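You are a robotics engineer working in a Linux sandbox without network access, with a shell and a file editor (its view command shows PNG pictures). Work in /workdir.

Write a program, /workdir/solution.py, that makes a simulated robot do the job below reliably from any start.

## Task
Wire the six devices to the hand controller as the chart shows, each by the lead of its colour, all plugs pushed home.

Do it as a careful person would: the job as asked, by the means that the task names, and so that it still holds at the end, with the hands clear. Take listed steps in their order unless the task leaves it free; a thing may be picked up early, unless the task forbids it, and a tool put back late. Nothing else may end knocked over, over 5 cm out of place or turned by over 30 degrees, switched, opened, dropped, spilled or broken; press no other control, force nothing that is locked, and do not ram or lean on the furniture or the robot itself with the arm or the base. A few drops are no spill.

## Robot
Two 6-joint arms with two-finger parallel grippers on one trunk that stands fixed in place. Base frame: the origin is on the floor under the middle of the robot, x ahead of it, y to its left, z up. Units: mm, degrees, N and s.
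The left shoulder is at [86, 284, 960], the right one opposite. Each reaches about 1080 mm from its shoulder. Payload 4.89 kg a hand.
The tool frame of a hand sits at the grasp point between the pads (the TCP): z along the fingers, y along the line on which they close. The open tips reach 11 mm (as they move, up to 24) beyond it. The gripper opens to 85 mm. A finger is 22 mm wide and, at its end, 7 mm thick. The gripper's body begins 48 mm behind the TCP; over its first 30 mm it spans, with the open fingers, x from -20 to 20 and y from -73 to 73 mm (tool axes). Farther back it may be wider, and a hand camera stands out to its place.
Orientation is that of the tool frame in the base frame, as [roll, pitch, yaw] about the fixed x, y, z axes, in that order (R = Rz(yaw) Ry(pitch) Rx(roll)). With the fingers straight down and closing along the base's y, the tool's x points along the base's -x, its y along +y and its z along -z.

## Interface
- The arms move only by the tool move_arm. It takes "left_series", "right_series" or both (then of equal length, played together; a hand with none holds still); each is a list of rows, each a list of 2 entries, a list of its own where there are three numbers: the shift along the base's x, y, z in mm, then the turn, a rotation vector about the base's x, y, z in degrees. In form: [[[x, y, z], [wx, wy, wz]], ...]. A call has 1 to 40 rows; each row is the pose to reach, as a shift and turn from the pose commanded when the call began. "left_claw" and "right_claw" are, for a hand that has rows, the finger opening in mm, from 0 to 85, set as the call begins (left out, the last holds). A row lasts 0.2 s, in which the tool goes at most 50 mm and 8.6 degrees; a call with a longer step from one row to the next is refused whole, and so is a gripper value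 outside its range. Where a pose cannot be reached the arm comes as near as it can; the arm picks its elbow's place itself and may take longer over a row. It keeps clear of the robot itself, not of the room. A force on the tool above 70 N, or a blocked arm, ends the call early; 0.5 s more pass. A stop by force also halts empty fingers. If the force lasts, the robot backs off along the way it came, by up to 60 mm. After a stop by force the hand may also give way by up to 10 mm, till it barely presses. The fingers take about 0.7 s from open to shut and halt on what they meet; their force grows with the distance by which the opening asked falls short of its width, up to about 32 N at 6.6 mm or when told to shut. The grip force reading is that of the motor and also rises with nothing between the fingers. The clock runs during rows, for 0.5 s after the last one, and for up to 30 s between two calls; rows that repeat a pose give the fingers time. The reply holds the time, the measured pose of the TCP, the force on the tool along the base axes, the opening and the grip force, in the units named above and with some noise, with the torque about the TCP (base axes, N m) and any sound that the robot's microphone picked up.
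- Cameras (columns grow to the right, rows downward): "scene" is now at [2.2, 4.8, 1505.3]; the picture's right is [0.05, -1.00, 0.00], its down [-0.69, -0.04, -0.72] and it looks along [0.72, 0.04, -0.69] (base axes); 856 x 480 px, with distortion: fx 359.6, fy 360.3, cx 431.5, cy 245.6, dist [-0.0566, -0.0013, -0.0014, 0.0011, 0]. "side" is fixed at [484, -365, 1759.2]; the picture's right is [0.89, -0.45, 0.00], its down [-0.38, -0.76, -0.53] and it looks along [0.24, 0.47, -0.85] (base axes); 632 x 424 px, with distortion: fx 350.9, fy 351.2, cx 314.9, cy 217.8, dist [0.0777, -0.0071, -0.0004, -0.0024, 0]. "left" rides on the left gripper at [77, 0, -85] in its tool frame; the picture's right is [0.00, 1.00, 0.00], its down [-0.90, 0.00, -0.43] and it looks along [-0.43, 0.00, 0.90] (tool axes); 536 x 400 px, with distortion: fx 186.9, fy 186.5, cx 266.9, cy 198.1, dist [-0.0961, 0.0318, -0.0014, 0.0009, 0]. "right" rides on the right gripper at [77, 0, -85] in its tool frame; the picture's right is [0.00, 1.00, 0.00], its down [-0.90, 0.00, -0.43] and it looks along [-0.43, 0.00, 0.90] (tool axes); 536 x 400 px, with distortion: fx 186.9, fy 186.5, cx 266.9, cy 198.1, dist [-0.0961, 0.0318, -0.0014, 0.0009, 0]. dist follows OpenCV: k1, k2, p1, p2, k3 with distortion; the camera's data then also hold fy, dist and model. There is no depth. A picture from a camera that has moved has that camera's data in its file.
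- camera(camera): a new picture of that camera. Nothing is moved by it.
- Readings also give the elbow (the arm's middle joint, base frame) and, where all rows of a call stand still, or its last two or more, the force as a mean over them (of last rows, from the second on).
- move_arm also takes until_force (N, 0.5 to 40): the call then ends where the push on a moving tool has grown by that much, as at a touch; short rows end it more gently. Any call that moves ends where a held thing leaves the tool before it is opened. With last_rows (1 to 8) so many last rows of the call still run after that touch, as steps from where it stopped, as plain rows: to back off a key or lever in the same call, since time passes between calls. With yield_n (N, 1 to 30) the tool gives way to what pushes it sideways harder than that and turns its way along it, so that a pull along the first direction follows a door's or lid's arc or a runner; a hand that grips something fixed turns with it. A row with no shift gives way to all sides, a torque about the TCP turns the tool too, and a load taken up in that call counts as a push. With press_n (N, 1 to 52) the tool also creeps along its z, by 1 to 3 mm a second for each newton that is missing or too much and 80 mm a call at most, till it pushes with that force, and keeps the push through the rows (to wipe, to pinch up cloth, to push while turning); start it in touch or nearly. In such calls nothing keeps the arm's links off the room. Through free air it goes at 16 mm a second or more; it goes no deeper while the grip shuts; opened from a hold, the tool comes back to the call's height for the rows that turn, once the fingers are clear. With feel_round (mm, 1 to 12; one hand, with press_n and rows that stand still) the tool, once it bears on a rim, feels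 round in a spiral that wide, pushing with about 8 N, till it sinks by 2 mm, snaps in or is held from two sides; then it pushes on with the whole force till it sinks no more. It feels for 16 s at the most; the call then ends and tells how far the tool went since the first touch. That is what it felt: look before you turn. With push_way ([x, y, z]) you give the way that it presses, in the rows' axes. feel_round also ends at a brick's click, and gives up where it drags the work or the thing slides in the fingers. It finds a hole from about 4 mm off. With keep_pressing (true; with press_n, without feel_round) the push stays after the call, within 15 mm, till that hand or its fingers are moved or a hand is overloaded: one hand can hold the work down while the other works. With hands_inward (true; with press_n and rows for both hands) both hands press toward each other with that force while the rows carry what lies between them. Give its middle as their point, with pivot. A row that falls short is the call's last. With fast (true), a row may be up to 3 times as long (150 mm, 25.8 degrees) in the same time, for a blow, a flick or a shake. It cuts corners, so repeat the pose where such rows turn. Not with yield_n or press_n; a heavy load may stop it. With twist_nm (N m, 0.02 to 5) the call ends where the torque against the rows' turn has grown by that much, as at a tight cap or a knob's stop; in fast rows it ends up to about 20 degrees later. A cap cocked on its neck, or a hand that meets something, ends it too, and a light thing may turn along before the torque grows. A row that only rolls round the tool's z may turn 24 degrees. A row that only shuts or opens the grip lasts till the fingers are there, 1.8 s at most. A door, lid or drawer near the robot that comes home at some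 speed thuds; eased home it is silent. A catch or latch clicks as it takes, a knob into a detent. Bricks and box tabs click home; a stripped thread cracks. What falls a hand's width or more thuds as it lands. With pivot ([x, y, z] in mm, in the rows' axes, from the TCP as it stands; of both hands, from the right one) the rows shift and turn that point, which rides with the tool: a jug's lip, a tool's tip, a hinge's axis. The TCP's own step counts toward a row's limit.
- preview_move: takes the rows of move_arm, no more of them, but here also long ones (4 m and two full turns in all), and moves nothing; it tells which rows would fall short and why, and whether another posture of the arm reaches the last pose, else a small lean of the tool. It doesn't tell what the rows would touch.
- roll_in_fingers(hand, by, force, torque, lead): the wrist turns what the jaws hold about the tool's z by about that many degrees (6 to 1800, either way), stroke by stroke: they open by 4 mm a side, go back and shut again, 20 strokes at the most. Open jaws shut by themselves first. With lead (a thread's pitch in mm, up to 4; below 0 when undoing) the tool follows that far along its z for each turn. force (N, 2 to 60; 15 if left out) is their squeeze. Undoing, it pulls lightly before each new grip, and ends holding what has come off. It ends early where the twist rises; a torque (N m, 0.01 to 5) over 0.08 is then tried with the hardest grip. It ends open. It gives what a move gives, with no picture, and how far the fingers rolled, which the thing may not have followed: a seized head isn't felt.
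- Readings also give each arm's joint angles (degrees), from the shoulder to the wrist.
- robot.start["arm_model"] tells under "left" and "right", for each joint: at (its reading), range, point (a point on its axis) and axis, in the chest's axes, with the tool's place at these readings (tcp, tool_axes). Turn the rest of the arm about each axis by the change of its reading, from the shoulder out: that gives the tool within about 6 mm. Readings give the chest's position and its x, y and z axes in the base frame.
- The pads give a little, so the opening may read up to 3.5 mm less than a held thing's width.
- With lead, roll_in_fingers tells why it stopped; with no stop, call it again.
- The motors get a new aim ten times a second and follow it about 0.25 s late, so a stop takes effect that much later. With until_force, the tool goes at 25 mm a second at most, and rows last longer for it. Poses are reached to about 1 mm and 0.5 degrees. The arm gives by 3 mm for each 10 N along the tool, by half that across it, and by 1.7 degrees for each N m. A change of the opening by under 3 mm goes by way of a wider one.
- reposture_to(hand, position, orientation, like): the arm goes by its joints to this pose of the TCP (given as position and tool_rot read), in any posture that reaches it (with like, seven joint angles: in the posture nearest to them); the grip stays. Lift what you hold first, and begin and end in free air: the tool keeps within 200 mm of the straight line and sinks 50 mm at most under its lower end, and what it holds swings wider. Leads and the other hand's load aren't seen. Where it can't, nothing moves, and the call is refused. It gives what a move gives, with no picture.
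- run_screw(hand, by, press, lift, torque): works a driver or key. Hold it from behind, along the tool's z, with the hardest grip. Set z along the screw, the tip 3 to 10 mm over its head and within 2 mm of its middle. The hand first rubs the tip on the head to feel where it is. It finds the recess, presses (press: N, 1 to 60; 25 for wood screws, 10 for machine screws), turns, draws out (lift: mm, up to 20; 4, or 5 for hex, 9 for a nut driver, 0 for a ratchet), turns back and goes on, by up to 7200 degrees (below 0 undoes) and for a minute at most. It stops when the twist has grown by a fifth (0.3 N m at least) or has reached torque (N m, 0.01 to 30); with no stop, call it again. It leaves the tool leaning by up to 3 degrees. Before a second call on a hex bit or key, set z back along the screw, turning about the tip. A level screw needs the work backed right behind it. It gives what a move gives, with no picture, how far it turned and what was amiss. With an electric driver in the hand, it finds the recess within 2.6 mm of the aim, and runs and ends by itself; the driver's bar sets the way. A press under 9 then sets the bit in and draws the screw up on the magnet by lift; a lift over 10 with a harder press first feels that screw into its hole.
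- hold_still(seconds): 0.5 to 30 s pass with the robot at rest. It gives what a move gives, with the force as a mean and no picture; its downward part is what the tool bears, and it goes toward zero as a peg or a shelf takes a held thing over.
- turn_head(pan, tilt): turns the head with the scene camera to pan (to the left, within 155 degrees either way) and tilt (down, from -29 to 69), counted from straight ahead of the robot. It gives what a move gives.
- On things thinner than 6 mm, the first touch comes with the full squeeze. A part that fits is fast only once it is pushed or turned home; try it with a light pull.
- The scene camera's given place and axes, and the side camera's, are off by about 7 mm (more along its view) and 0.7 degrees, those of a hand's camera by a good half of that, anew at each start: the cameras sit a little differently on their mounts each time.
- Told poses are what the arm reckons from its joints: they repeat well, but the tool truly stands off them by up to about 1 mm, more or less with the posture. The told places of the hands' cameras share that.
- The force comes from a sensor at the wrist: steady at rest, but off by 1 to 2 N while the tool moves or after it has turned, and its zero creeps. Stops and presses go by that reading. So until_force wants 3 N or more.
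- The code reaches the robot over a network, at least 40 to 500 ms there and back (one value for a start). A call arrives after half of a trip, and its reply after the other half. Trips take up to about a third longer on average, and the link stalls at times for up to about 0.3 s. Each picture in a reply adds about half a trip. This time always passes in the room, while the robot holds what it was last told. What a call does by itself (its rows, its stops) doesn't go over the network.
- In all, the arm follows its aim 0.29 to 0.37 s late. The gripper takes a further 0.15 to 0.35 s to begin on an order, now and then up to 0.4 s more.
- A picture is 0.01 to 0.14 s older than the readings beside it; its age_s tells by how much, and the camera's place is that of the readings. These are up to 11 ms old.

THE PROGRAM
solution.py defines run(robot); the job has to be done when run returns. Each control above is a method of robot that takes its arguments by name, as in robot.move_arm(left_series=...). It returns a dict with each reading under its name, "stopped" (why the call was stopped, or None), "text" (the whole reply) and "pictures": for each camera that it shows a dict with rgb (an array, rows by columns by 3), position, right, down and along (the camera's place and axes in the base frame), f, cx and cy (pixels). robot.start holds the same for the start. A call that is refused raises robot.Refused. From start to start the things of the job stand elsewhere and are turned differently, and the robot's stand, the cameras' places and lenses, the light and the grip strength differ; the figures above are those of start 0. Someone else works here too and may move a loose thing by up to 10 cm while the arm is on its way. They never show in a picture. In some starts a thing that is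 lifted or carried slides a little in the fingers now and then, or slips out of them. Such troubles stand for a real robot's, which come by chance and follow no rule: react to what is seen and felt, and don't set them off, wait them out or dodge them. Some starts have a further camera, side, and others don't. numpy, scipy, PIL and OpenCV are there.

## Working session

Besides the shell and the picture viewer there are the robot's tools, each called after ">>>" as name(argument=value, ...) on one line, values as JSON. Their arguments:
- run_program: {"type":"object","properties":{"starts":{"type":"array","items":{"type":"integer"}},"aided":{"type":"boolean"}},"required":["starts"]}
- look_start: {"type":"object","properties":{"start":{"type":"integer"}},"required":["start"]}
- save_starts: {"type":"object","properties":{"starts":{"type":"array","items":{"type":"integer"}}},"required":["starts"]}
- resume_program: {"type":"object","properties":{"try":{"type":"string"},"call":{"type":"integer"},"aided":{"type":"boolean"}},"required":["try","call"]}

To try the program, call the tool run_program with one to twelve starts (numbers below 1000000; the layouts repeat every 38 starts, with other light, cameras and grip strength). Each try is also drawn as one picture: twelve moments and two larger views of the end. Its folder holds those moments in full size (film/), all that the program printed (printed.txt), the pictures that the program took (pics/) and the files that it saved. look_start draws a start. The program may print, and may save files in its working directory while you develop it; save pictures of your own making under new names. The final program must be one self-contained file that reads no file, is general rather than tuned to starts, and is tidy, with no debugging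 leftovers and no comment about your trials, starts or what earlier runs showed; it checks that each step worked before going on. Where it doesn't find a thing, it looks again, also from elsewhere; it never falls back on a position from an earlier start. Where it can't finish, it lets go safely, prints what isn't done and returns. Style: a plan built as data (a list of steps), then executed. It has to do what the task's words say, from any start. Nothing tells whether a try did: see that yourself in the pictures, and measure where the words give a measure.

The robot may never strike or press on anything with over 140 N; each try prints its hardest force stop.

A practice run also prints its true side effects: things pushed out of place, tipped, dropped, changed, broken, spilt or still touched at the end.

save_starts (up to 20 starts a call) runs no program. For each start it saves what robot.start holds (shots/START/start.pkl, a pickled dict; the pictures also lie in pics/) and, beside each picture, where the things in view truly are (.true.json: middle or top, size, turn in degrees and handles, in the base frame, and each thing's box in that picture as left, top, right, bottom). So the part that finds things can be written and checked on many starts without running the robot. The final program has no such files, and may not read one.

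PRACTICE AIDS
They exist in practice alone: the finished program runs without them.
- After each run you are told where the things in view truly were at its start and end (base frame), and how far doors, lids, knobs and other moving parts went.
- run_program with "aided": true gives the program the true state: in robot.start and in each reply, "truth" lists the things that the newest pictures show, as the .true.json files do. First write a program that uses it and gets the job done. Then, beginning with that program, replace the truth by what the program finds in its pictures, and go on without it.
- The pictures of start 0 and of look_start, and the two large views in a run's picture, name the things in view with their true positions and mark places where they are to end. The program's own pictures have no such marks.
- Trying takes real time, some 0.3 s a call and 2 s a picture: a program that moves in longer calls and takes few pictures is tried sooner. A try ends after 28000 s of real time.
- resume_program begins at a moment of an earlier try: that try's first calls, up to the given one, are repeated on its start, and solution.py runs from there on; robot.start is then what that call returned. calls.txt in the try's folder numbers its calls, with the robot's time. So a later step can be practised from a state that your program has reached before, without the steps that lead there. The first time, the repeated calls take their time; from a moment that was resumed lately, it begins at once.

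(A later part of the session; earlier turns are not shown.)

```bash
cd /workdir && cat src/f_job.py src/y_dev.py
```

```text
# ---------------------------------------------------------------- the job

# The leads in the middle of the rig go first, so the table beside the finished ones stays clear.
ORDER = ("black", "green", "white", "yellow", "red", "blue")
STATIONS = [(-40, 0), (-40, 300), (-40, -300), (110, 400), (110, -400), (-40, 480), (-40, -480)]
HEAD_POSES = (None, (0, 45), (-20, 40), (20, 40))
PINCH = 22.0                    # opening of the fingers before they pinch a cable


class Job:
    """The two hands at the rig, and what is known of the leads."""

    def __init__(self, robot):
        self.link = Link(robot)
        self.arms = {name: Arm(self.link, name) for name in SIDE}
        self.working = None
        self.seated = set()
        self.begun = []                                     # leads, in the order they were taken up
        self.last_seen, self.side = {}, {}
        self.overview = None
        self.misses = {colour: [] for colour in CHART}      # places where a plug could not be used

    def use(self, arm):
        """Give the room to this arm."""
        if self.working not in (None, arm):
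            self.working.park()
        self.working = arm
        return arm

    def open_sockets(self, colour):
        return [socket for socket in CHART[colour] if socket not in self.seated]

    def anchor(self, colour):
        """The socket that holds one end of a half-finished lead."""
        return next((socket for socket in CHART[colour] if socket in self.seated), None)

    def loose_colours(self):
        return [colour for colour in CHART if self.open_sockets(colour)]

    # -------- looking

    def find_rig(self, attempt):
        if HEAD_POSES[attempt]:
            self.link.call("turn_head", pan=HEAD_POSES[attempt][0], tilt=HEAD_POSES[attempt][1])
        frame = spot_rig(self.link.picture("scene"))
        if frame is None:
            raise Setback("the controller is not seen")
        for arm in self.arms.values():
            arm.frame = frame

    def measure_rig(self, name, attempt):
        """Fix the rig's place, as this arm reckons it, and its camera's mount by the sockets' holes."""
        arm = self.use(self.arms[name])
        s, aside = arm.side, (0, 30, -30)[attempt] * Y
        arm.travel(pose(-30, 40 * s, HIGH, 0, 35).moved(aside), claw=85)
        picture = arm.picture()
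        view = View(picture, arm.frame)
        blue = blueness(view, grid(np.arange(-150, -20, 5), np.arange(-200, 200, 5), 0))
        frame, covered = fit_controller(picture, arm.frame, blue, unhidden(view, arm.pose, arm.opening))
        if covered < 0.5:
            raise Setback(f"the {name} hand does not see the controller")
        arm.frame, mount, pictures = frame, np.zeros(6), []
        for x, y, z, yaw, lean in ((-10, 0, 125, 0, 35), (-25, -40, 80, 0, 25), (-25, 70, 80, 0, 25),
                                   (-30, 70, 95, -40, 35), (-30, 10, 95, 35, 35), (-40, 30, 70, 0, 45),
                                   (-30, 30, 130, 0, 15)):
            arm.move(pose(x, y * s, z, yaw * s, lean).moved(aside), settle=2)
            pictures.append(arm.picture())
        for reach in (8, 3, 2):
            frame, mount = adjust(pictures, frame, mount, reach)
        arm.frame, arm.mount = frame, mount

    def look_at(self, place):
        """A picture from high over this place on the table."""
        x, y = np.clip(place[0], -60, 120), np.clip(place[1], -500, 500)
        arm = self.working if self.working and abs(y) < 60 else self.arms["left" if y > 0 else "right"]
        self.use(arm).travel(pose(x, y, HIGH, 0, 15 if x > 50 else 5), claw=85)
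        return arm.look()

    def survey(self, name, attempt):
        """Note where the leads lie on this arm's side."""
        for station in STATIONS:
            if station[1] * SIDE[name] > 0:
                sight = self.look_at(np.add(station, (20 * attempt, 0)))
                for colour in CHART:
                    plugs = [plug for plug in sight.plugs(colour) if plug.score > 0.68][:2]
                    if len(plugs) > len(self.last_seen.get(colour, [])):
                        self.last_seen[colour] = [plug.centre for plug in plugs]

    def missed(self, plug):
        return sum(distance(plug.centre, place) < 15 for place in self.misses[plug.colour])

    def find(self, colour):
        """A lead's loose plugs, the handiest first: looked for where they should be, then all over."""
        anchor, count = self.anchor(colour), len(self.open_sockets(colour))
        hint = np.mean(self.last_seen.get(colour, [np.zeros(3)]), axis=0)
        found, sights = [], {}
        for place in [hint + X * 15] + sorted(STATIONS, key=lambda station: distance(station, hint)):
            if anchor and distance(place, SOCKETS[anchor]) > CABLE + 100:
                continue
            sight = self.look_at(place)
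            for plug in sight.plugs(colour):
                if not anchor or distance(plug.tail, seated_plug(anchor).tail) < CABLE + 25:
                    found.append(plug)
                    sights[id(plug)] = sight
            found = distinct(found)
            if sum(plug.score > 0.68 and self.missed(plug) < 2 for plug in found) >= count:
                break

        def merit(plug):
            crowding = sights[id(plug)].crowding(plug.centre, plug.yaw, plug.shape.width, self.loose_colours())
            return plug.score - crowding - 0.15 * self.missed(plug)

        found = sorted(sorted(found, key=lambda plug: self.missed(plug) >= 2)[:count], key=merit, reverse=True)
        if found:
            self.last_seen[colour] = [plug.centre for plug in found]
            self.side.setdefault(colour, 1 if found[0].centre[1] > 0 else -1)
            self.overview = sights[id(found[0])]
        return found

    # -------- choosing

    def grips(self, plug, socket=None, margin=0.0):
        """The grips that can take up this plug, best first; with a socket, also put it in there."""
        arms = sorted(self.arms.values(), key=lambda arm: -arm.side * plug.centre[1])
        leans = (20, 26, 32, 12) if socket else (20, 26, 32, 10, 0, -12)
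        for reverse in (False,) if socket else (False, True):
            for lean, arm in itertools.product(leans, arms):
                grip = Grip(arm, lean, reverse)
                if (socket is None or grip.suits(seated_plug(socket))) and grip.suits(plug, margin):
                    yield grip

    def best_spot(self, spots, penalty, usable):
        """Of these poses for a plug, the usable one with most room and least penalty."""
        colour = spots[0].colour
        room = self.overview.room([other for other in self.loose_colours() if other != colour])
        loops = [sorted(SOCKETS[socket][1] for socket in CHART[other])
                 for other in CHART if not self.open_sockets(other)]

        def cost(spot):
            places = np.array([spot.along(d) for d in (-35, -22, -10, 0, 12, 25)])
            apart = min([max(low - y, y - high) for low, high in loops for y in places[:, 1]], default=99)
            return penalty(spot) - min(on_map(room, places).min(), 28) - min(apart, 80) / 2

        spot = next(filter(usable, sorted(spots, key=cost)), None)
        if spot is None:
            raise Setback(f"there is no place to lay the {colour} plug")
        return spot

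    # -------- acting

    def take(self, grip, plug):
        """Look closely at the plug and close the hand on it; returns the grip as it was made."""
        self.use(grip.arm)
        self.misses[plug.colour].append(plug.centre)
        plug, sight = grip.examine(plug)
        if sight.crowding(plug.centre, plug.yaw, plug.shape.width, self.loose_colours()) > 0.06:
            grip = replace(grip, clearance=4.5)
        if not grip.suits(plug, margin=-1.5):
            raise Setback(f"the {plug.colour} plug can't be gripped as it lies")
        grip.close_on(plug)
        self.misses[plug.colour].pop()
        return grip

    def plug_in(self, grip, socket):
        """Seat the held plug. A lead's first plug is hoisted, which lays the other one out beside the rig."""
        colour = COLOUR_OF[socket]
        try:
            if not self.anchor(colour):
                grip.hoist(seated_plug(socket), self.side[colour])
                self.last_seen[colour] = [np.array([LANDING_X, SOCKETS[socket][1] + self.side[colour] * SPAN, 0])]
            grip.insert(socket)
        except Setback as setback:
            if grip.arm.holding and grip.arm.opening > SHAPES[colour].width - 2.5:
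                print(f"{socket}: {setback}")
                self.put_down(grip, socket)
                return
            raise
        self.seated.add(socket)

    def put_down(self, grip, socket):
        """Lay the held plug on clear table, from where a hand can take it to the socket."""
        colour = COLOUR_OF[socket]
        anchor, side = self.anchor(colour), self.side[colour]
        spots = [Plug(colour, np.array([x, side * y, SHAPES[colour].height / 2]), yaw)
                 for x in (-115, -100, -85, -70) for y in range(-90, 400 if anchor else 320, 15)
                 for yaw in (-75, -35, 0, 35, 75)]

        def penalty(spot):
            if not anchor:
                return abs(spot.yaw + 35 * side) / 10 + abs(spot.centre[0] + 75) / 8
            reach = spot.tail - seated_plug(anchor).tail
            outward = np.clip(np.degrees(np.arctan2(reach[1], 60)), -75, 75)
            return (max(np.linalg.norm(reach) - SPAN, 0) + abs(np.linalg.norm(reach) - 240) / 15
                    + abs(spot.yaw - outward) / 6 + abs(spot.centre[0] - LANDING_X) / 8)

        spot = self.best_spot(spots, penalty, lambda spot: grip.suits(spot) and any(self.grips(spot, socket, 10)))
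        if not anchor:
            if grip.arm.aim.tip[2] < CARRY and grip.arm.aim.tip[0] > LANE and abs(grip.arm.aim.tip[1]) < 230:
                grip.arm.move(grip.arm.aim.moved(X * (LANE - grip.arm.aim.tip[0]) + Z * 40), step=15, settle=0)
            grip.hoist(spot, side)
        grip.lay(spot)
        self.last_seen[colour] = [spot.centre] if anchor else [spot.centre, spot.centre + Y * side * SPAN]

    def drag(self, plug):
        """Draw a plug that can't be gripped into the open by its cable."""
        self.overview = self.look_at(plug.tail)
        arm, colours = self.working, self.loose_colours()
        holds = [Pose(np.r_[place[:2], 0.8], wrap(2 * yaw) / 2) for place, yaw in self.overview.cable(plug)]
        holds = [hold for hold in holds[3:] if arm.can_take(hold, PINCH, 3)][:8]
        if not holds:
            raise Setback(f"neither the {plug.colour} plug nor its cable can be gripped")
        hold = min(holds, key=lambda hold: self.overview.crowding(hold.tip, hold.yaw, 10, colours))
        spots = [replace(plug, centre=plug.centre + (x, y, 0))
                 for x in range(-150, 61, 15) for y in range(-90, 91, 15) if np.hypot(x, y) > 40]

        def usable(spot):
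            end = hold.moved(spot.centre - plug.centre)
            way = np.linspace(plug.centre, spot.centre, 6)
            return (min(end.tip[0], spot.centre[0]) > -140 and abs(spot.centre[1]) < 560
                    and rig_distance(way).min() > min(rig_distance(plug.centre) - 1, 15)
                    and arm.can_take(end, PINCH) and any(self.grips(spot, margin=15)))

        spot = self.best_spot(spots, lambda spot: distance(spot.centre, plug.centre) / 6, usable)
        arm.travel(hold.at_height(25), claw=PINCH)
        arm.go(hold, step=3, settle=2, until_force=5)
        arm.go(claw=0, settle=4)
        if not 1.5 < arm.opening < 5.5:
            raise Setback(f"the grip on the {plug.colour} cable reads {arm.opening:.1f} mm")
        end = hold.moved(spot.centre - plug.centre)
        arm.go(hold.moved(Z * 8), end.moved(Z * 8), end.moved(Z), step=8, until_force=SNAG)
        arm.go(claw=PINCH, settle=3)
        self.last_seen[plug.colour] = [spot.centre]

    def grip_seated(self, socket):
        """Close a hand on the plug in this socket."""
        plug = seated_plug(socket)
        grip = next(self.grips(plug, socket))
        self.use(grip.arm).travel(grip.pose_for(plug).at_height(CARRY + 20), claw=plug.shape.width + 14)
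        grip.close_on(plug)
        return grip

    def unplug(self, socket):
        """Take a lead's seated plug out again; returns the grip on it."""
        grip = self.grip_seated(socket)
        grip.draw_out(socket)
        self.seated.remove(socket)
        grip.arm.move(grip.arm.aim.moved(X * (LANE - grip.arm.aim.tip[0]) + Z * 20), step=10, settle=0)
        return grip

    def advance(self, colour):
        """Make the next move toward having this lead in its sockets."""
        socket, anchor = self.open_sockets(colour)[0], self.anchor(colour)
        plugs = self.find(colour)
        untried = [plug for plug in plugs if self.missed(plug) < 2]
        for plug in untried:
            for grip in self.grips(plug, socket):
                return self.plug_in(self.take(grip, plug), socket)
        for plug in untried:
            for grip in self.grips(plug):
                return self.put_down(self.take(grip, plug), socket)
        for plug in sorted(plugs, key=lambda plug: (self.missed(plug), plug.centre[0])):
            if self.missed(plug) < (3 if anchor else 6):
                self.misses[colour].append(plug.centre)
                return self.drag(plug)
        if not anchor:
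            raise Setback(f"no {colour} plug that can be gripped is seen")
        return self.put_down(self.unplug(anchor), CHART[colour][0])

    def let_go(self):
        """Set down whatever the working hand still holds."""
        arm = self.working
        if arm and arm.holding:
            here = arm.aim
            if here.tip[2] > 20 and not any(distance(here.tip, seated_plug(s).centre) < 8 for s in self.seated):
                there = replace(here, tip=np.array([LANDING_X, here.tip[1], max(here.tip[2], 60)]))
                arm.go(there, there.at_height(30), step=20, settle=0)
                arm.go(there.at_height(6), step=4, until_force=6)
            arm.go(claw=arm.opening + 13, settle=3)

    def wire(self, colour, attempt):
        """One move on a lead; False while there is more to do."""
        if colour not in self.begun:
            self.begun.append(colour)
        if self.open_sockets(colour):
            self.advance(colour)
        return not self.open_sockets(colour)

    def empty_sockets(self):
        """The sockets that should be filled and whose holes show."""
        empty = set()
        for y in (130, 0, -130):
            arm = self.use(self.arms["left" if y > 0 else "right"])
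            arm.travel(pose(-10, y, 140, 0, 30), claw=85)
            view = View(arm.picture(), arm.frame, arm.mount)
            empty |= {socket for socket in self.seated
                      if abs(SOCKETS[socket][1] - y) < 100 and find_hole(view, socket, 2) is not None}
        return empty

    def inspect(self, always, attempt):
        """See that the plugs are still in; after a pop that no empty socket explains, press each home."""
        popped = "pop" in self.link.sounds
        if not (popped or always):
            return
        empty = self.empty_sockets()
        self.seated -= empty
        if popped and not empty:
            for socket in sorted(self.seated):
                grip = self.grip_seated(socket)
                grip.arm.go(grip.arm.aim.moved(X * 14), step=2, until_force=17)
                grip.release()
        self.link.sounds.clear()

    def park(self, attempt):
        for arm in self.arms.values():
            arm.park()
        self.working = None


@dataclass(frozen=True)
class Step:
    """A step of the plan. Its action is given the attempt's number, and returns False to be called again."""
    title: str
    action: object
    attempts: int = 3
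    vital: bool = False


def make_plan(job):
    do = functools.partial
    plan = [Step("clearing the view", job.park, vital=True),
            Step("finding the rig", job.find_rig, len(HEAD_POSES), vital=True)]
    for name in SIDE:
        plan += [Step(f"measuring the rig with the {name} hand", do(job.measure_rig, name), vital=True),
                 Step(f"looking over the {name} leads", do(job.survey, name))]
    for _ in range(2):
        for colour in ORDER:
            plan += [Step(f"the {colour} lead", do(job.wire, colour), 14),
                     Step("checking for a pulled plug", do(job.inspect, False))]
        plan.append(Step("checking the sockets", do(job.inspect, True)))
    return plan


def perform(job, step):
    """Work at a step until it is done or its attempts are used up; whether it is done."""
    for attempt in range(step.attempts):
        try:
            if step.action(attempt) is not False:
                return True
        except Setback as setback:
            print(f"{step.title}: {setback}")
            job.let_go()
    return False


def run(robot):
    job = Job(robot)
    for step in make_plan(job):
        if not perform(job, step) and step.vital:
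            break
    perform(job, Step("taking the hands away", job.park))
    left_open = [socket for socket in SOCKETS if socket not in job.seated]
    print("Not done, no plug in: " + ", ".join(left_open) if left_open else "All twelve plugs are home.")


# ---- development logging (not part of the final program)
import pickle as _pk, traceback as _tb
_log = open("log.txt", "w")
_state = dict(n=0, clock=0, data=[])
def LOG(*a):
    print(f"[{_state['n']:03d} {_state['clock']:.0f}]", *a, file=_log, flush=True)
def _f(v):
    if isinstance(v, Plug): return f"<{v.colour} {np.round(v.centre,1).tolist()} y{v.yaw:.0f} s{v.score:.2f}>"
    if isinstance(v, Pose): return f"<{np.round(v.tip,1).tolist()} y{v.yaw:.0f} l{v.lean:.0f}>"
    if isinstance(v, Grip): return f"<{v.arm.name} l{v.lean} c{v.clearance}{' rev' if v.reverse else ''}>"
    if isinstance(v, np.ndarray): return str(np.round(v, 1).tolist())
    if isinstance(v, (list, tuple)): return "[" + ", ".join(_f(x) for x in v[:4]) + "]"
    if isinstance(v, (Sight, Job)) or callable(v): return ""
    return str(v)
def _wrap(cls, name, quiet=False):
    fn = getattr(cls, name)
    def w(*a, **k):
        if not quiet: LOG(">", name, *[_f(x) for x in a])
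        try: r = fn(*a, **k)
        except Setback as e:
            if not getattr(e, "logged", 0): LOG("!!", name, e); e.logged = 1
            raise
        if r is not None: LOG("<", name, _f(r))
        if name == "measure_rig":
            arm = a[0].arms[a[1]]; LOG("CAL", arm.name, [float(x) for x in (*arm.frame.origin, arm.frame.yaw, *arm.mount)])
        return r
    setattr(cls, name, w)
for _n in "measure_rig find let_go put_down drag unplug grip_seated".split(): _wrap(Job, _n)
for _n in "best_spot empty_sockets advance inspect".split(): _wrap(Job, _n, True)
for _n in "examine close_on lay insert hoist draw_out".split(): _wrap(Grip, _n)
_wrap(Grip, "is_fast", True)
_go = Arm.go
def _go2(self, *t, **k):
    n = len(self.link.sounds); r = _go(self, *t, **k)
    heard = [l for l in self.reply["text"].splitlines() if l.startswith("heard")]
    if r or heard or self.link.sounds[n:] or self.pose.tip[2] < 100 and (k.get("step", 40) < 10 or "claw" in k or k.get("settle") == 3):
        LOG("   go", self.name[0], _f(self.pose), "F", _f(self.force), "w", self.opening, {a: b for a, b in k.items() if a in ("claw", "until_force", "feel_round")}, (r or "").split("): ")[-1][:24], *heard)
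    return r
Arm.go = _go2
def _pic2(self):
    reply = self.link.call("camera", camera=self.name)
    LOG("   pic", self.name, _f(self.pose), "w", self.opening)
    T = []
    for t in reply.get("truth") or []:
        if "plug" in t["name"]:
            c = t["name"].split()[0]; yaw = t["yaw"] + 90 - self.frame.yaw
            p = self.frame.from_base(t["centre"]) + turn(yaw)[:, 0] * (10 - SHAPES[c].tip) / 2
            T.append((c, p, wrap(yaw)))
            if np.linalg.norm(p[:2] - self.pose.tip[:2]) < 30: LOG("      true", c, _f(p), round(wrap(yaw), 1))
    _state["data"].append((_state["n"], self.name, (self.pose.tip, self.pose.yaw, self.pose.lean), self.opening, T))
    return reply["pictures"][self.name]
Arm.picture = _pic2
class _Spy:
    def __init__(s, r): s._r = r
    def __getattr__(s, n):
        v = getattr(s._r, n)
        if n in ("start", "Refused"): return v
        def w(*a, **k):
            r = v(*a, **k); _state["n"] += 1
            if isinstance(r, dict): _state["clock"] = r.get("clock", _state["clock"])
            return r
        return w
_wire = Job.wire
def _wire2(self, colour, attempt):
    todo = self.open_sockets(colour)
    if todo: LOG("== wire", colour, attempt, todo)
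    try: return _wire(self, colour, attempt)
    finally:
        if todo and (attempt > 1 or len(self.open_sockets(colour)) != 1): self.link.picture("scene")
Job.wire = _wire2
_run = run
def run(robot):
    robot = _Spy(robot)
    try: _run(robot)
    except Exception:
        LOG(_tb.format_exc()); print(_tb.format_exc()[-600:])
    robot.camera(camera="scene")
    _pk.dump(_state["data"], open("data.pkl", "wb"))
    print("clock", _state["clock"], "calls", _state["n"])
```

View /workdir/start0/pics/000_scene.png

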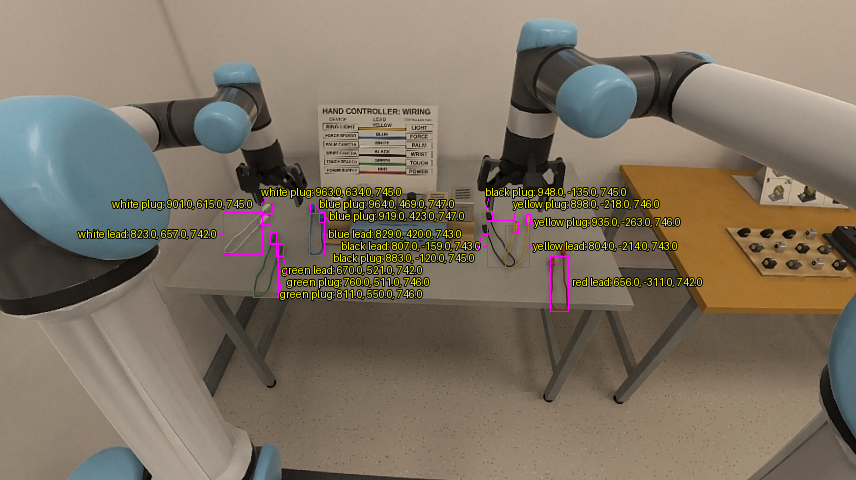

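```bash
cd /workdir && cat tmp/sc.py tmp/pp.py && ls runs/012_start1 runs/012_start1/film && python tmp/sc.py end '012_*'
```

```text
"""sc.py end RUN... : last scene picture of each run; sc.py all RUN : all scene pictures"""
import sys,glob
sys.path.insert(0,'/workdir/tmp')
from dat import *
def scenes(run): return [f for f in sorted(glob.glob(run+'/pics/*scene.png'),key=lambda f:int(f.split('/')[-1].split('_')[0])) if '/000' not in f]
def crop(run,f,box,k):
    fr=cal(run)['left'][0]; v=S.View(load(f[:-4]),fr); u,w=v.project(np.array([-30,0,0.]))
    M=np.float32([[k,0,-k*(u-box[0])],[0,k,-k*(w-box[1])]])
    im=cv2.warpAffine(v.rgb,M,(int(2*box[0]*k),int((box[1]+box[2])*k)),flags=cv2.INTER_CUBIC)
    im=np.clip(im*1.3,0,255).astype(np.uint8); cv2.putText(im,run.split('_')[-1]+' '+f.split('/')[-1][:3],(5,15),0,.5,(255,255,0),1); return im
if sys.argv[1]=='end':
    runs=[r for a in sys.argv[2:] for r in sorted(glob.glob('runs/'+a))]
    sheet([crop(r,scenes(r)[-1],(110,55,75),2.4) for r in runs],3)
else:
    ims=[crop('runs/'+a,f,(170,170,90),1.2) for a in sys.argv[2:] for f in scenes('runs/'+a)[1:]]
    sheet(ims,4)
"""pp.py RUN n1 n2 ... : montage of the hand pictures whose log call numbers are given"""
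import sys,glob,re
sys.path.insert(0,'/workdir/tmp')
import cv2, numpy as np
def table(run):
    files=[f for f in sorted(glob.glob(run+'/pics/*.png'),key=lambda f:int(f.split('/')[-1].split('_')[0])) if '/000' not in f and ('left' in f or 'right' in f)]
    ns=[int(l[1:].split()[0]) for l in open(run+'/log.txt') if '   pic ' in l]
    assert len(files)==len(ns),(len(files),len(ns))
    return dict(zip(ns,files))
if __name__=='__main__':
    run='runs/'+sys.argv[1]; T=table(run); ims=[]
    for n in sys.argv[2:]:
        im=cv2.imread(T[int(n)])[:330]; im=np.clip(im*1.25,0,255).astype(np.uint8); cv2.putText(im,n,(5,15),0,.5,(0,255,255),1); ims.append(im)
    cols=3 if len(ims)>4 else 2; n=len(ims); ims+=[ims[0]*0]*cols
    out=np.vstack([np.hstack(ims[i:i+cols]) for i in range(0,n,cols)])
    if cols==2: out=cv2.resize(out,None,fx=1.4,fy=1.4,interpolation=cv2.INTER_CUBIC)
    cv2.imwrite('tmp/a.png',out)
runs/012_start1:
calls.txt
data.pkl
film
film.png
log.txt
pics
printed.txt
solution.py

runs/012_start1/film:
00_0s.png
01_37s.png
02_77s.png
03_138s.png
04_195s.png
05_294s.png
06_434s.png
07_580s.png
08_702s.png
09_822s.png
10_918s.png
11_978s.png
```

View /workdir/tmp/a.png

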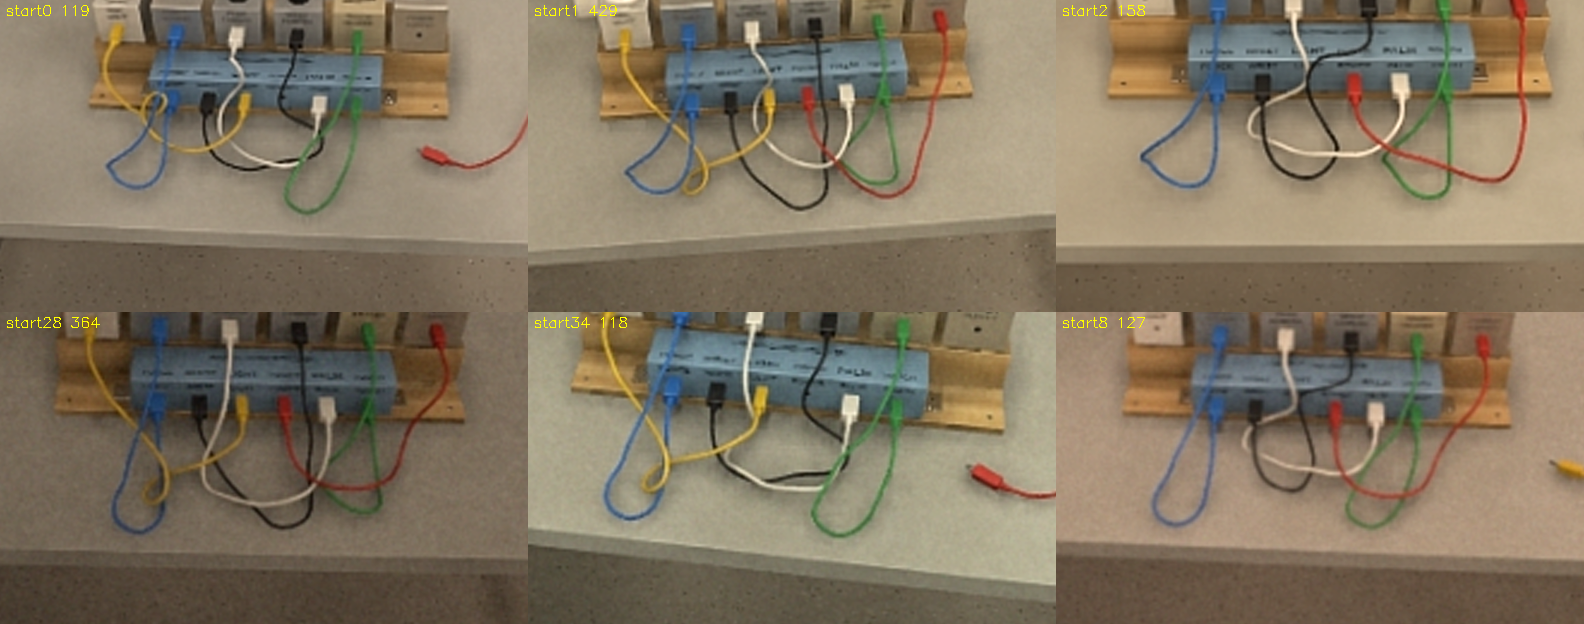

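View /workdir/runs/012_start28/film.png

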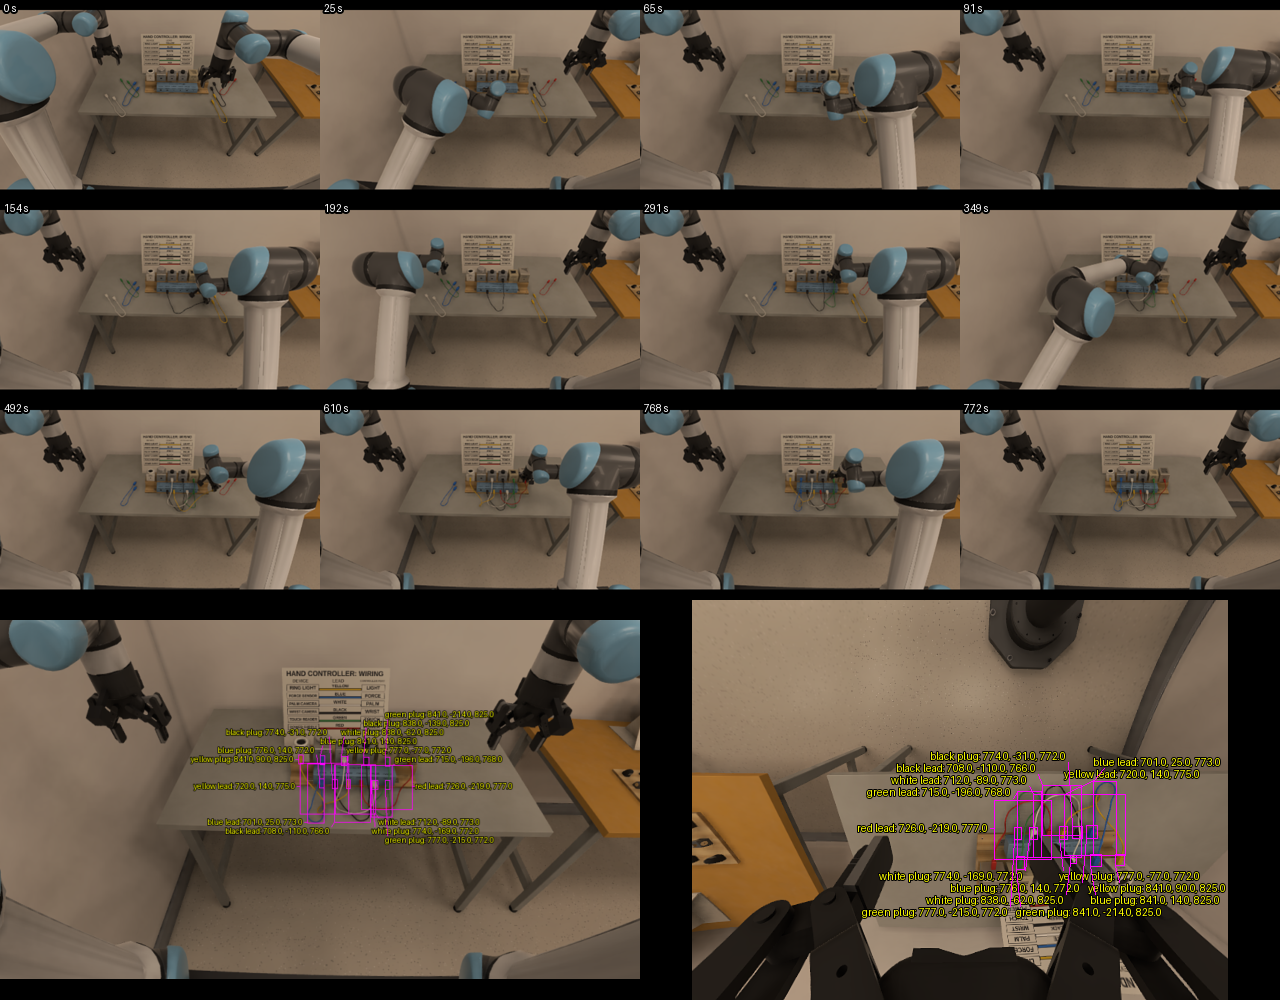

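```bash
cd /workdir && grep -n "fell short" runs/012_*/log.txt | head; awk -F'[][ ]' '$2>=240 && $2<=262' runs/012_start0/log.txt | cut -c1-220; sed -n 250,257p runs/012_start0/calls.txt | cut -c1-600; cat runs/012_start1/printed.txt | tail -8
```

```text
runs/012_start0/log.txt:236:[253 655]    go r <[-68.2, -20.9, 408.9] y-3 l20> F [0.3, 0.5, -0.6] w 12.9 {'until_force': 7.0} it fell short of its aim
runs/012_start0/log.txt:237:[253 655] !! hoist the right hand was stopped: it fell short of its aim
[240 574]    go r <[2.0, -501.1, 5.7] y-10 l20> F [-0.2, 0.2, 0.0] w 26.6 {'until_force': 7} 
[241 576]    go r <[2.1, -501.2, 4.8] y-10 l20> F [-0.1, -0.1, 0.0] w 13.3 {'claw': 0} 
[241 576] > hoist <right l20 c1.5> <red [-15.0, -23.0, 32.0] y0 s0.00> -1
[245 607] > insert <right l20 c1.5> POWER
[248 615]    go r <[-33.7, -25.0, 30.5] y-0 l20> F [-0.6, 0.1, -0.2] w 12.9 {} 
[249 618]    go r <[-18.1, -22.4, 30.9] y0 l20> F [-0.3, 3.7, -0.6] w 12.9 {'until_force': 17} the force on the tool ch
[250 636] > draw_out <right l20 c1.5> POWER
[251 639]    go r <[-43.1, -19.9, 30.4] y-3 l20> F [0.5, 0.6, -0.1] w 12.9 {} 
[251 639] !! insert the plug did not go home in POWER
[251 639] > put_down  <right l20 c1.5> POWER
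[251 639] < best_spot <red [-70.0, -210.0, 6.5] y35 s0.00>
[252 641] > hoist <right l20 c1.5> <red [-70.0, -210.0, 6.5] y35 s0.00> -1
[253 655]    go r <[-68.2, -20.9, 408.9] y-3 l20> F [0.3, 0.5, -0.6] w 12.9 {'until_force': 7.0} it fell short of its aim
[253 655] !! hoist the right hand was stopped: it fell short of its aim
[254 655] > let_go 
[256 663]    go r <[-84.8, -20.4, 8.4] y-4 l20> F [0.6, 0.7, 2.6] w 12.9 {'until_force': 6} 
[257 664]    go r <[-84.8, -20.5, 6.2] y-4 l20> F [0.3, 0.5, 0.1] w 25.9 {'claw': 25.9} 
[257 664] == wire red 1 ['POWER', 'POWER SUPPLY']
[257 664] > find  red
[260 669]    pic right <[-60.0, -298.0, 174.7] y0 l5> w 85.1
[260 669] < find [<red [-85.3, -17.8, 6.5] y-11 s0.88>, <red [-136.8, -20.0, 6.5] y2 s0.70>]
[260 669] > examine <right l20 c1.5> <red [-85.3, -17.8, 6.5] y-11 s0.88>
[261 674]    go r <[-86.2, -17.5, 65.2] y-11 l20> F [-0.3, 0.4, 0.1] w 27.4 {'claw': 27} 
[262 674]    pic right <[-86.2, -17.5, 65.2] y-11 l20> w 27.4
[262 674] < examine [<red [-85.4, -20.6, 6.5] y5 s0.83>, ]
[262 674] > close_on <right l20 c1.5> <red [-85.4, -20.6, 6.5] y5 s0.83>
250 635.7 s move_arm
251 638.7 s move_arm
252 640.6 s move_arm
253 655.2 s move_arm
254 655.4 s camera
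255 660.4 s move_arm
256 662.7 s move_arm
257 664.5 s move_arm
the white lead: the white plug is not where it was seen
the white lead: the white plug is not where it was seen
FORCE: the plug did not go home in FORCE
All twelve plugs are home.
clock 977.5 calls 383
```

```bash
cd /workdir && cat tmp/dat.py tmp/land.py tmp/cl.py; cat tmp/lay.py | head -60; nproc; free -g
```

```text
import sys,glob,re,json,pickle
sys.path.insert(0,'/workdir'); sys.path.insert(0,'/workdir/tmp')
import numpy as np, cv2
from geo import load
import solution as S
def cal(run):
    out={}
    import os
    txt=open(run+'/printed.txt').read()
    for f in glob.glob(run+'/**/log.txt',recursive=True): txt+=open(f).read()
    for l in txt.split('\n'):
        if 'CAL ' in l:
            l=l[l.index('CAL '):]
            v=eval(l.split(' ',2)[2]); out[l.split()[1]]=(S.Frame(np.array(v[:3]),v[3]),np.array(v[4:]))
    return out
def views(run,hand=None):
    c=cal(run); out=[]
    for f in sorted(glob.glob(run+'/pics/*.png')):
        h=f[:-4].split('_')[-1]
        if h in c and '/000' not in f and hand in (None,h):
            v=S.View(load(f[:-4]),*c[h]); v.name=f.split('/')[-1][:-4]; out.append(v)
    return out
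def view(run,name):
    c=cal(run); f=glob.glob(f'{run}/pics/{name}*.png')[0]; h=f[:-4].split('_')[-1]
    return S.View(load(f[:-4]),*c[h])
def sheet(ims,cols,out='tmp/a.png'):
    n=len(ims); ims=list(ims)+[ims[0]*0]*cols
    cv2.imwrite(out,np.vstack([np.hstack(ims[i:i+cols]) for i in range(0,n,cols)])[...,::-1].astype(np.uint8))
def truth(s,frame):
    T={}
    for cc in ['scene','left','right','side']:
        for t in json.load(open(f'/workdir/shots/{s%38}/pics/000_{cc}.true.json'))['things']:
            if 'plug' in t['name']: T[(t['name'],tuple(t['centre']))]=t
    out=[]
    for k,t in sorted(T.items()):
        c=k[0].split()[0]; yaw=t['yaw']+90-frame.yaw
        out.append((c,frame.from_base(k[1])+S.turn(yaw)[:,0]*(10-S.SHAPES[c].tip)/2,yaw))
    return out
def hand_of(v,frame):
    p=v.picture; r,d,a=(np.array(p[k]) for k in ('right','down','along'))
    s,c=np.sin(np.radians(25.5)),np.cos(np.radians(25.5))
    A=np.array([-c*d-s*a,r,-s*d+c*a]).T; tcp=np.array(p['position'])-A@[77,0,-85]
    arm=S.Arm.__new__(S.Arm); arm.frame=frame
    return arm.as_pose(tcp,A)
def sight(run,name,opening=85):
    v=view(run,name); h=glob.glob(f'{run}/pics/{name}*.png')[0][:-4].split('_')[-1]
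    return S.Sight(v,hand_of(v,cal(run)[h][0]),opening)
PAL={'white':(255,255,255),'black':(255,0,255),'yellow':(255,255,0),'green':(0,255,0),'blue':(0,80,255),'red':(255,0,0)}
def paint(s):
    im=s.view.rgb*.3
    for c,m in s.colours.items(): im=im+(m*s.free)[...,None]*np.array(PAL[c])*.8
    im[...,2]+=(1-s.free)*70; im[...,0]+=s.rig*25
    return np.clip(im,0,255).astype(np.uint8)
def draw(im,v,plug,col=(0,255,255),k=1,off=(0,0)):
    for part in plug.parts():
        cv2.polylines(im,[cv2.convexHull((((v.project(part)-off+.5)*k-.5)*16).astype(np.int32))],True,col,1,cv2.LINE_AA,4)
import sys,glob,re,numpy as np
P=r'<(\w+) (\[.*?\]) y(-?\d+) s([\d.]+)>'
rows=[]
for run in sorted(r for a in sys.argv[1:] for r in glob.glob('runs/'+a)):
    L=open(run+'/log.txt').read().split('\n'); pair=None; held=None; hoist=False
    for l in L:
        if '< find' in l:
            f=[(m[0],np.array(eval(m[1])),float(m[2]),float(m[3])) for m in re.findall(P,l)]
            if hoist=='in' and pair:
                o=max(pair,key=lambda p:np.linalg.norm(p[1]-held[1])); a=np.radians(held[2]); d=o[1]-held[1]; lat=-d[0]*np.sin(a)+d[1]*np.cos(a)
                if len(pair)==2 and np.linalg.norm(d)<110: rows.append((held[0],'inner' if lat*held[1][1]>0 else 'outer',run[5:],[(p[1][:2].round().astype(int).tolist(),int(p[2]),p[3]) for p in f]))
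            hoist=False; pair=f
        elif '> close_on' in l: m=re.search(P,l); held=(m[1],np.array(eval(m[2])),float(m[3]))
        elif '> hoist' in l: hoist='up'
        elif '< is_fast True' in l and hoist=='up': hoist='in'
        elif '> put_down' in l: hoist=False; pair=None
for r in sorted(rows): print(*r)
import sys; sys.path.insert(0,'tmp')
from dat import *
from pp import table
ims=[];row2=[]
for a in sys.argv[1:]:
    r,n=a.split(':'); run='runs/'+r; f=table(run)[int(n)].split('/')[-1][:-4]
    s=sight(run,f,31)
    for L,im in ((ims,np.clip(s.view.rgb*1.2,0,255).astype(np.uint8)),(row2,paint(s))):
        L.append(cv2.resize(im[110:260,200:335],None,fx=2,fy=2,interpolation=cv2.INTER_CUBIC))
sheet(ims+row2,len(ims))
import sys; sys.path.insert(0,'tmp')
from dat import *
R=pickle.load(open('tmp/rigs.pkl','rb'))
for s in range(38):
    q=R[s]; fr=S.Frame(np.array([q[0],q[1],740.]),q[2])
    print(s,np.round(q).astype(int).tolist(),' '.join(f'{c[:3]}({p[0]:.0f},{p[1]:.0f},{S.wrap(y):.0f})' for c,p,y in truth(s,fr) if c in('black','blue')))
2
               total        used        free      shared  buff/cache   available
Mem:               3           0           3           0           0           3
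Swap:              0           0           0
```

```bash
cd /workdir && ls runs/012_start28/pics | grep png | sed 's/.*_//' | sort | uniq -c; wc -l runs/012_start28/calls.txt; du -sh runs; df -h . | tail -1; grep -v "   go \|   pic \|true " runs/012_start28/log.txt | cut -c1-200 | head -120
```

```text
     25 left.png
     29 right.png
      9 scene.png
      1 side.png
322 runs/012_start28/calls.txt
790M	runs
/dev/vda        252G  2.4G   79G   3% /
[003 5] > measure_rig  left 0
[019 28] CAL left [789.0191895764209, -100.54031206991199, 740.420389997088, -0.05358841834560724, -1.6871267752541026, 0.5829530104691494, 7.335989840674575, 0.3895529051952437, 0.15879945994974193, 
[026 41] > measure_rig  right 0
[043 67] CAL right [788.8675853779788, -100.6422285594737, 740.2586727579283, 0.023241388521951054, -1.2943241113654655, -0.6486055884767424, 7.216830775207242, 0.17597415266508062, 0.3108794664524215
[050 79] == wire black 0 ['WRIST', 'WRIST CAMERA']
[050 79] > find  black
[052 83] < find [<black [111.8, -295.4, 5.5] y1 s0.89>, <black [55.6, -263.8, 5.5] y3 s0.89>]
[052 83] > examine <right l26 c1.5> <black [55.6, -263.8, 5.5] y3 s0.89>
[054 86] < examine [<black [54.8, -263.6, 5.5] y3 s0.90>, ]
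[054 86] > close_on <right l26 c1.5> <black [54.8, -263.6, 5.5] y3 s0.90>
[057 93] > hoist <right l26 c1.5> <black [-15.0, 69.0, 32.0] y0 s0.00> -1
[061 122] > insert <right l26 c1.5> WRIST
[068 138] < is_fast True
[070 140] == wire black 1 ['WRIST CAMERA']
[070 140] > find  black
[073 145] < find [<black [-78.0, -197.3, 5.5] y-75 s0.90>]
[073 145] > examine <right l20 c1.5> <black [-78.0, -197.3, 5.5] y-75 s0.90>
[075 150] < examine [<black [-78.4, -195.8, 5.5] y-77 s0.88>, ]
[075 150] > close_on <right l20 c1.5> <black [-78.4, -195.8, 5.5] y-77 s0.88>
[078 156] > insert <right l20 c1.5> WRIST CAMERA
[086 176] < is_fast True
[089 179] == wire green 0 ['TOUCH', 'TOUCH READER']
[089 179] > find  green
[093 188] < find [<green [132.0, 425.4, 6.0] y32 s0.89>, <green [109.5, 366.1, 6.0] y35 s0.89>]
[093 188] > examine <left l20 c1.5> <green [132.0, 425.4, 6.0] y32 s0.89>
[095 192] < examine [<green [131.5, 425.7, 6.0] y33 s0.90>, ]
[095 192] > close_on <left l20 c1.5> <green [131.5, 425.7, 6.0] y33 s0.90>
[098 198] > hoist <left l20 c1.5> <green [-15.0, -115.0, 32.0] y0 s0.00> 1
[103 231] > insert <left l20 c1.5> TOUCH
[110 247] < is_fast True
[112 250] == wire green 1 ['TOUCH READER']
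[112 250] > find  green
[115 254] < find [<green [-111.1, 205.4, 6.0] y90 s0.92>]
[116 258] > examine <right l20 c1.5> <green [-111.1, 205.4, 6.0] y90 s0.92>
[118 264] < examine [<green [-111.0, 204.6, 6.0] y91 s0.89>, ]
[118 264] > close_on <right l20 c1.5> <green [-111.0, 204.6, 6.0] y91 s0.89>
[121 270] > insert <right l20 c1.5> TOUCH READER
[129 291] < is_fast True
[132 293] == wire white 0 ['PALM', 'PALM CAMERA']
[132 293] > find  white
[136 302] < find [<white [-43.5, 496.1, 5.5] y38 s0.90>, <white [-66.3, 435.9, 5.5] y39 s0.87>]
[136 302] > examine <left l20 c1.5> <white [-43.5, 496.1, 5.5] y38 s0.90>
[138 305] < examine [<white [-43.2, 496.3, 5.5] y38 s0.86>, ]
[138 305] > close_on <left l20 c1.5> <white [-43.2, 496.3, 5.5] y38 s0.86>
[141 312] > hoist <left l20 c1.5> <white [-15.0, -69.0, 32.0] y0 s0.00> 1
[146 345] > insert <left l20 c1.5> PALM
[153 361] < is_fast True
[155 363] == wire white 1 ['PALM CAMERA']
[155 363] > find  white
[158 368] < find [<white [-117.8, 248.3, 5.5] y91 s0.91>]
[158 368] > examine <left l20 c1.5> <white [-117.8, 248.3, 5.5] y91 s0.91>
[160 373] < examine [<white [-117.7, 248.8, 5.5] y89 s0.84>, ]
[160 373] > close_on <left l20 c1.5> <white [-117.7, 248.8, 5.5] y89 s0.84>
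[163 380] > insert <left l20 c1.5> PALM CAMERA
[171 400] < is_fast True
[174 403] == wire yellow 0 ['LIGHT', 'RING LIGHT']
[174 403] > find  yellow
[178 412] < find [<yellow [-79.0, -242.1, 6.0] y9 s0.94>, <yellow [-19.2, -266.1, 6.0] y10 s0.92>]
[178 412] > examine <right l20 c1.5> <yellow [-79.0, -242.1, 6.0] y9 s0.94>
[180 416] < examine [<yellow [-79.6, -242.0, 6.0] y10 s0.93>, ]
[180 416] > close_on <right l20 c1.5> <yellow [-79.6, -242.0, 6.0] y10 s0.93>
[183 422] > hoist <right l20 c1.5> <yellow [-15.0, 23.0, 32.0] y0 s0.00> -1
[187 451] > insert <right l20 c1.5> LIGHT
[194 467] < is_fast True
[196 471] == wire yellow 1 ['RING LIGHT']
[196 471] > find  yellow
[199 475] < find [<yellow [-75.4, -249.9, 6.0] y-70 s0.93>]
[199 475] > examine <right l20 c1.5> <yellow [-75.4, -249.9, 6.0] y-70 s0.93>
[201 480] < examine [<yellow [-75.6, -249.2, 6.0] y-71 s0.93>, ]
[201 480] > close_on <right l20 c1.5> <yellow [-75.6, -249.2, 6.0] y-71 s0.93>
[204 487] > insert <right l20 c1.5> RING LIGHT
[212 509] < is_fast True
[215 512] == wire red 0 ['POWER', 'POWER SUPPLY']
[215 512] > find  red
[218 518] < find [<red [165.4, -476.3, 6.5] y-37 s0.90>, <red [143.6, -415.6, 6.5] y-38 s0.90>]
[218 518] > examine <right l20 c1.5> <red [165.4, -476.3, 6.5] y-37 s0.90>
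[220 522] < examine [<red [165.3, -476.0, 6.5] y-38 s0.92>, ]
[220 522] > close_on <right l20 c1.5> <red [165.3, -476.0, 6.5] y-38 s0.92>
[223 528] > hoist <right l20 c1.5> <red [-15.0, -23.0, 32.0] y0 s0.00> -1
[227 560] > insert <right l20 c1.5> POWER
[234 576] < is_fast True
[236 579] == wire red 1 ['POWER SUPPLY']
[236 579] > find  red
[239 583] < find [<red [-103.2, -338.9, 6.5] y-90 s0.92>]
[239 583] > examine <right l20 c1.5> <red [-103.2, -338.9, 6.5] y-90 s0.92>
[241 589] < examine [<red [-103.5, -338.7, 6.5] y-90 s0.90>, ]
[241 589] > close_on <right l20 c1.5> <red [-103.5, -338.7, 6.5] y-90 s0.90>
[244 595] > insert <right l20 c1.5> POWER SUPPLY
[253 620] < is_fast True
[256 623] == wire blue 0 ['FORCE', 'FORCE SENSOR']
[256 623] > find  blue
[260 632] < find [<blue [37.2, 306.2, 7.0] y-20 s0.94>, <blue [93.7, 315.3, 7.0] y-18 s0.92>]
[260 632] > examine <left l20 c1.5> <blue [37.2, 306.2, 7.0] y-20 s0.94>
[262 635] < examine [<blue [36.8, 306.4, 7.0] y-21 s0.92>, ]
[262 635] > close_on <left l20 c1.5> <blue [36.8, 306.4, 7.0] y-21 s0.92>
[265 641] > hoist <left l20 c1.5> <blue [-15.0, 115.0, 32.0] y0 s0.00> 1
[269 670] > insert <left l20 c1.5> FORCE
[276 686] < is_fast True
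[278 689] == wire blue 1 ['FORCE SENSOR']
[278 689] > find  blue
[281 693] < find [<blue [-108.9, 390.8, 7.0] y81 s0.93>]
[281 693] > examine <left l20 c1.5> <blue [-108.9, 390.8, 7.0] y81 s0.93>
[283 699] < examine [<blue [-109.3, 389.4, 7.0] y81 s0.91>, ]
[283 699] > close_on <left l20 c1.5> <blue [-109.3, 389.4, 7.0] y81 s0.91>
[286 705] > insert <left l20 c1.5> FORCE SENSOR
[294 726] < is_fast True
[307 744] < empty_sockets set()
[318 766] < empty_sockets set()
```

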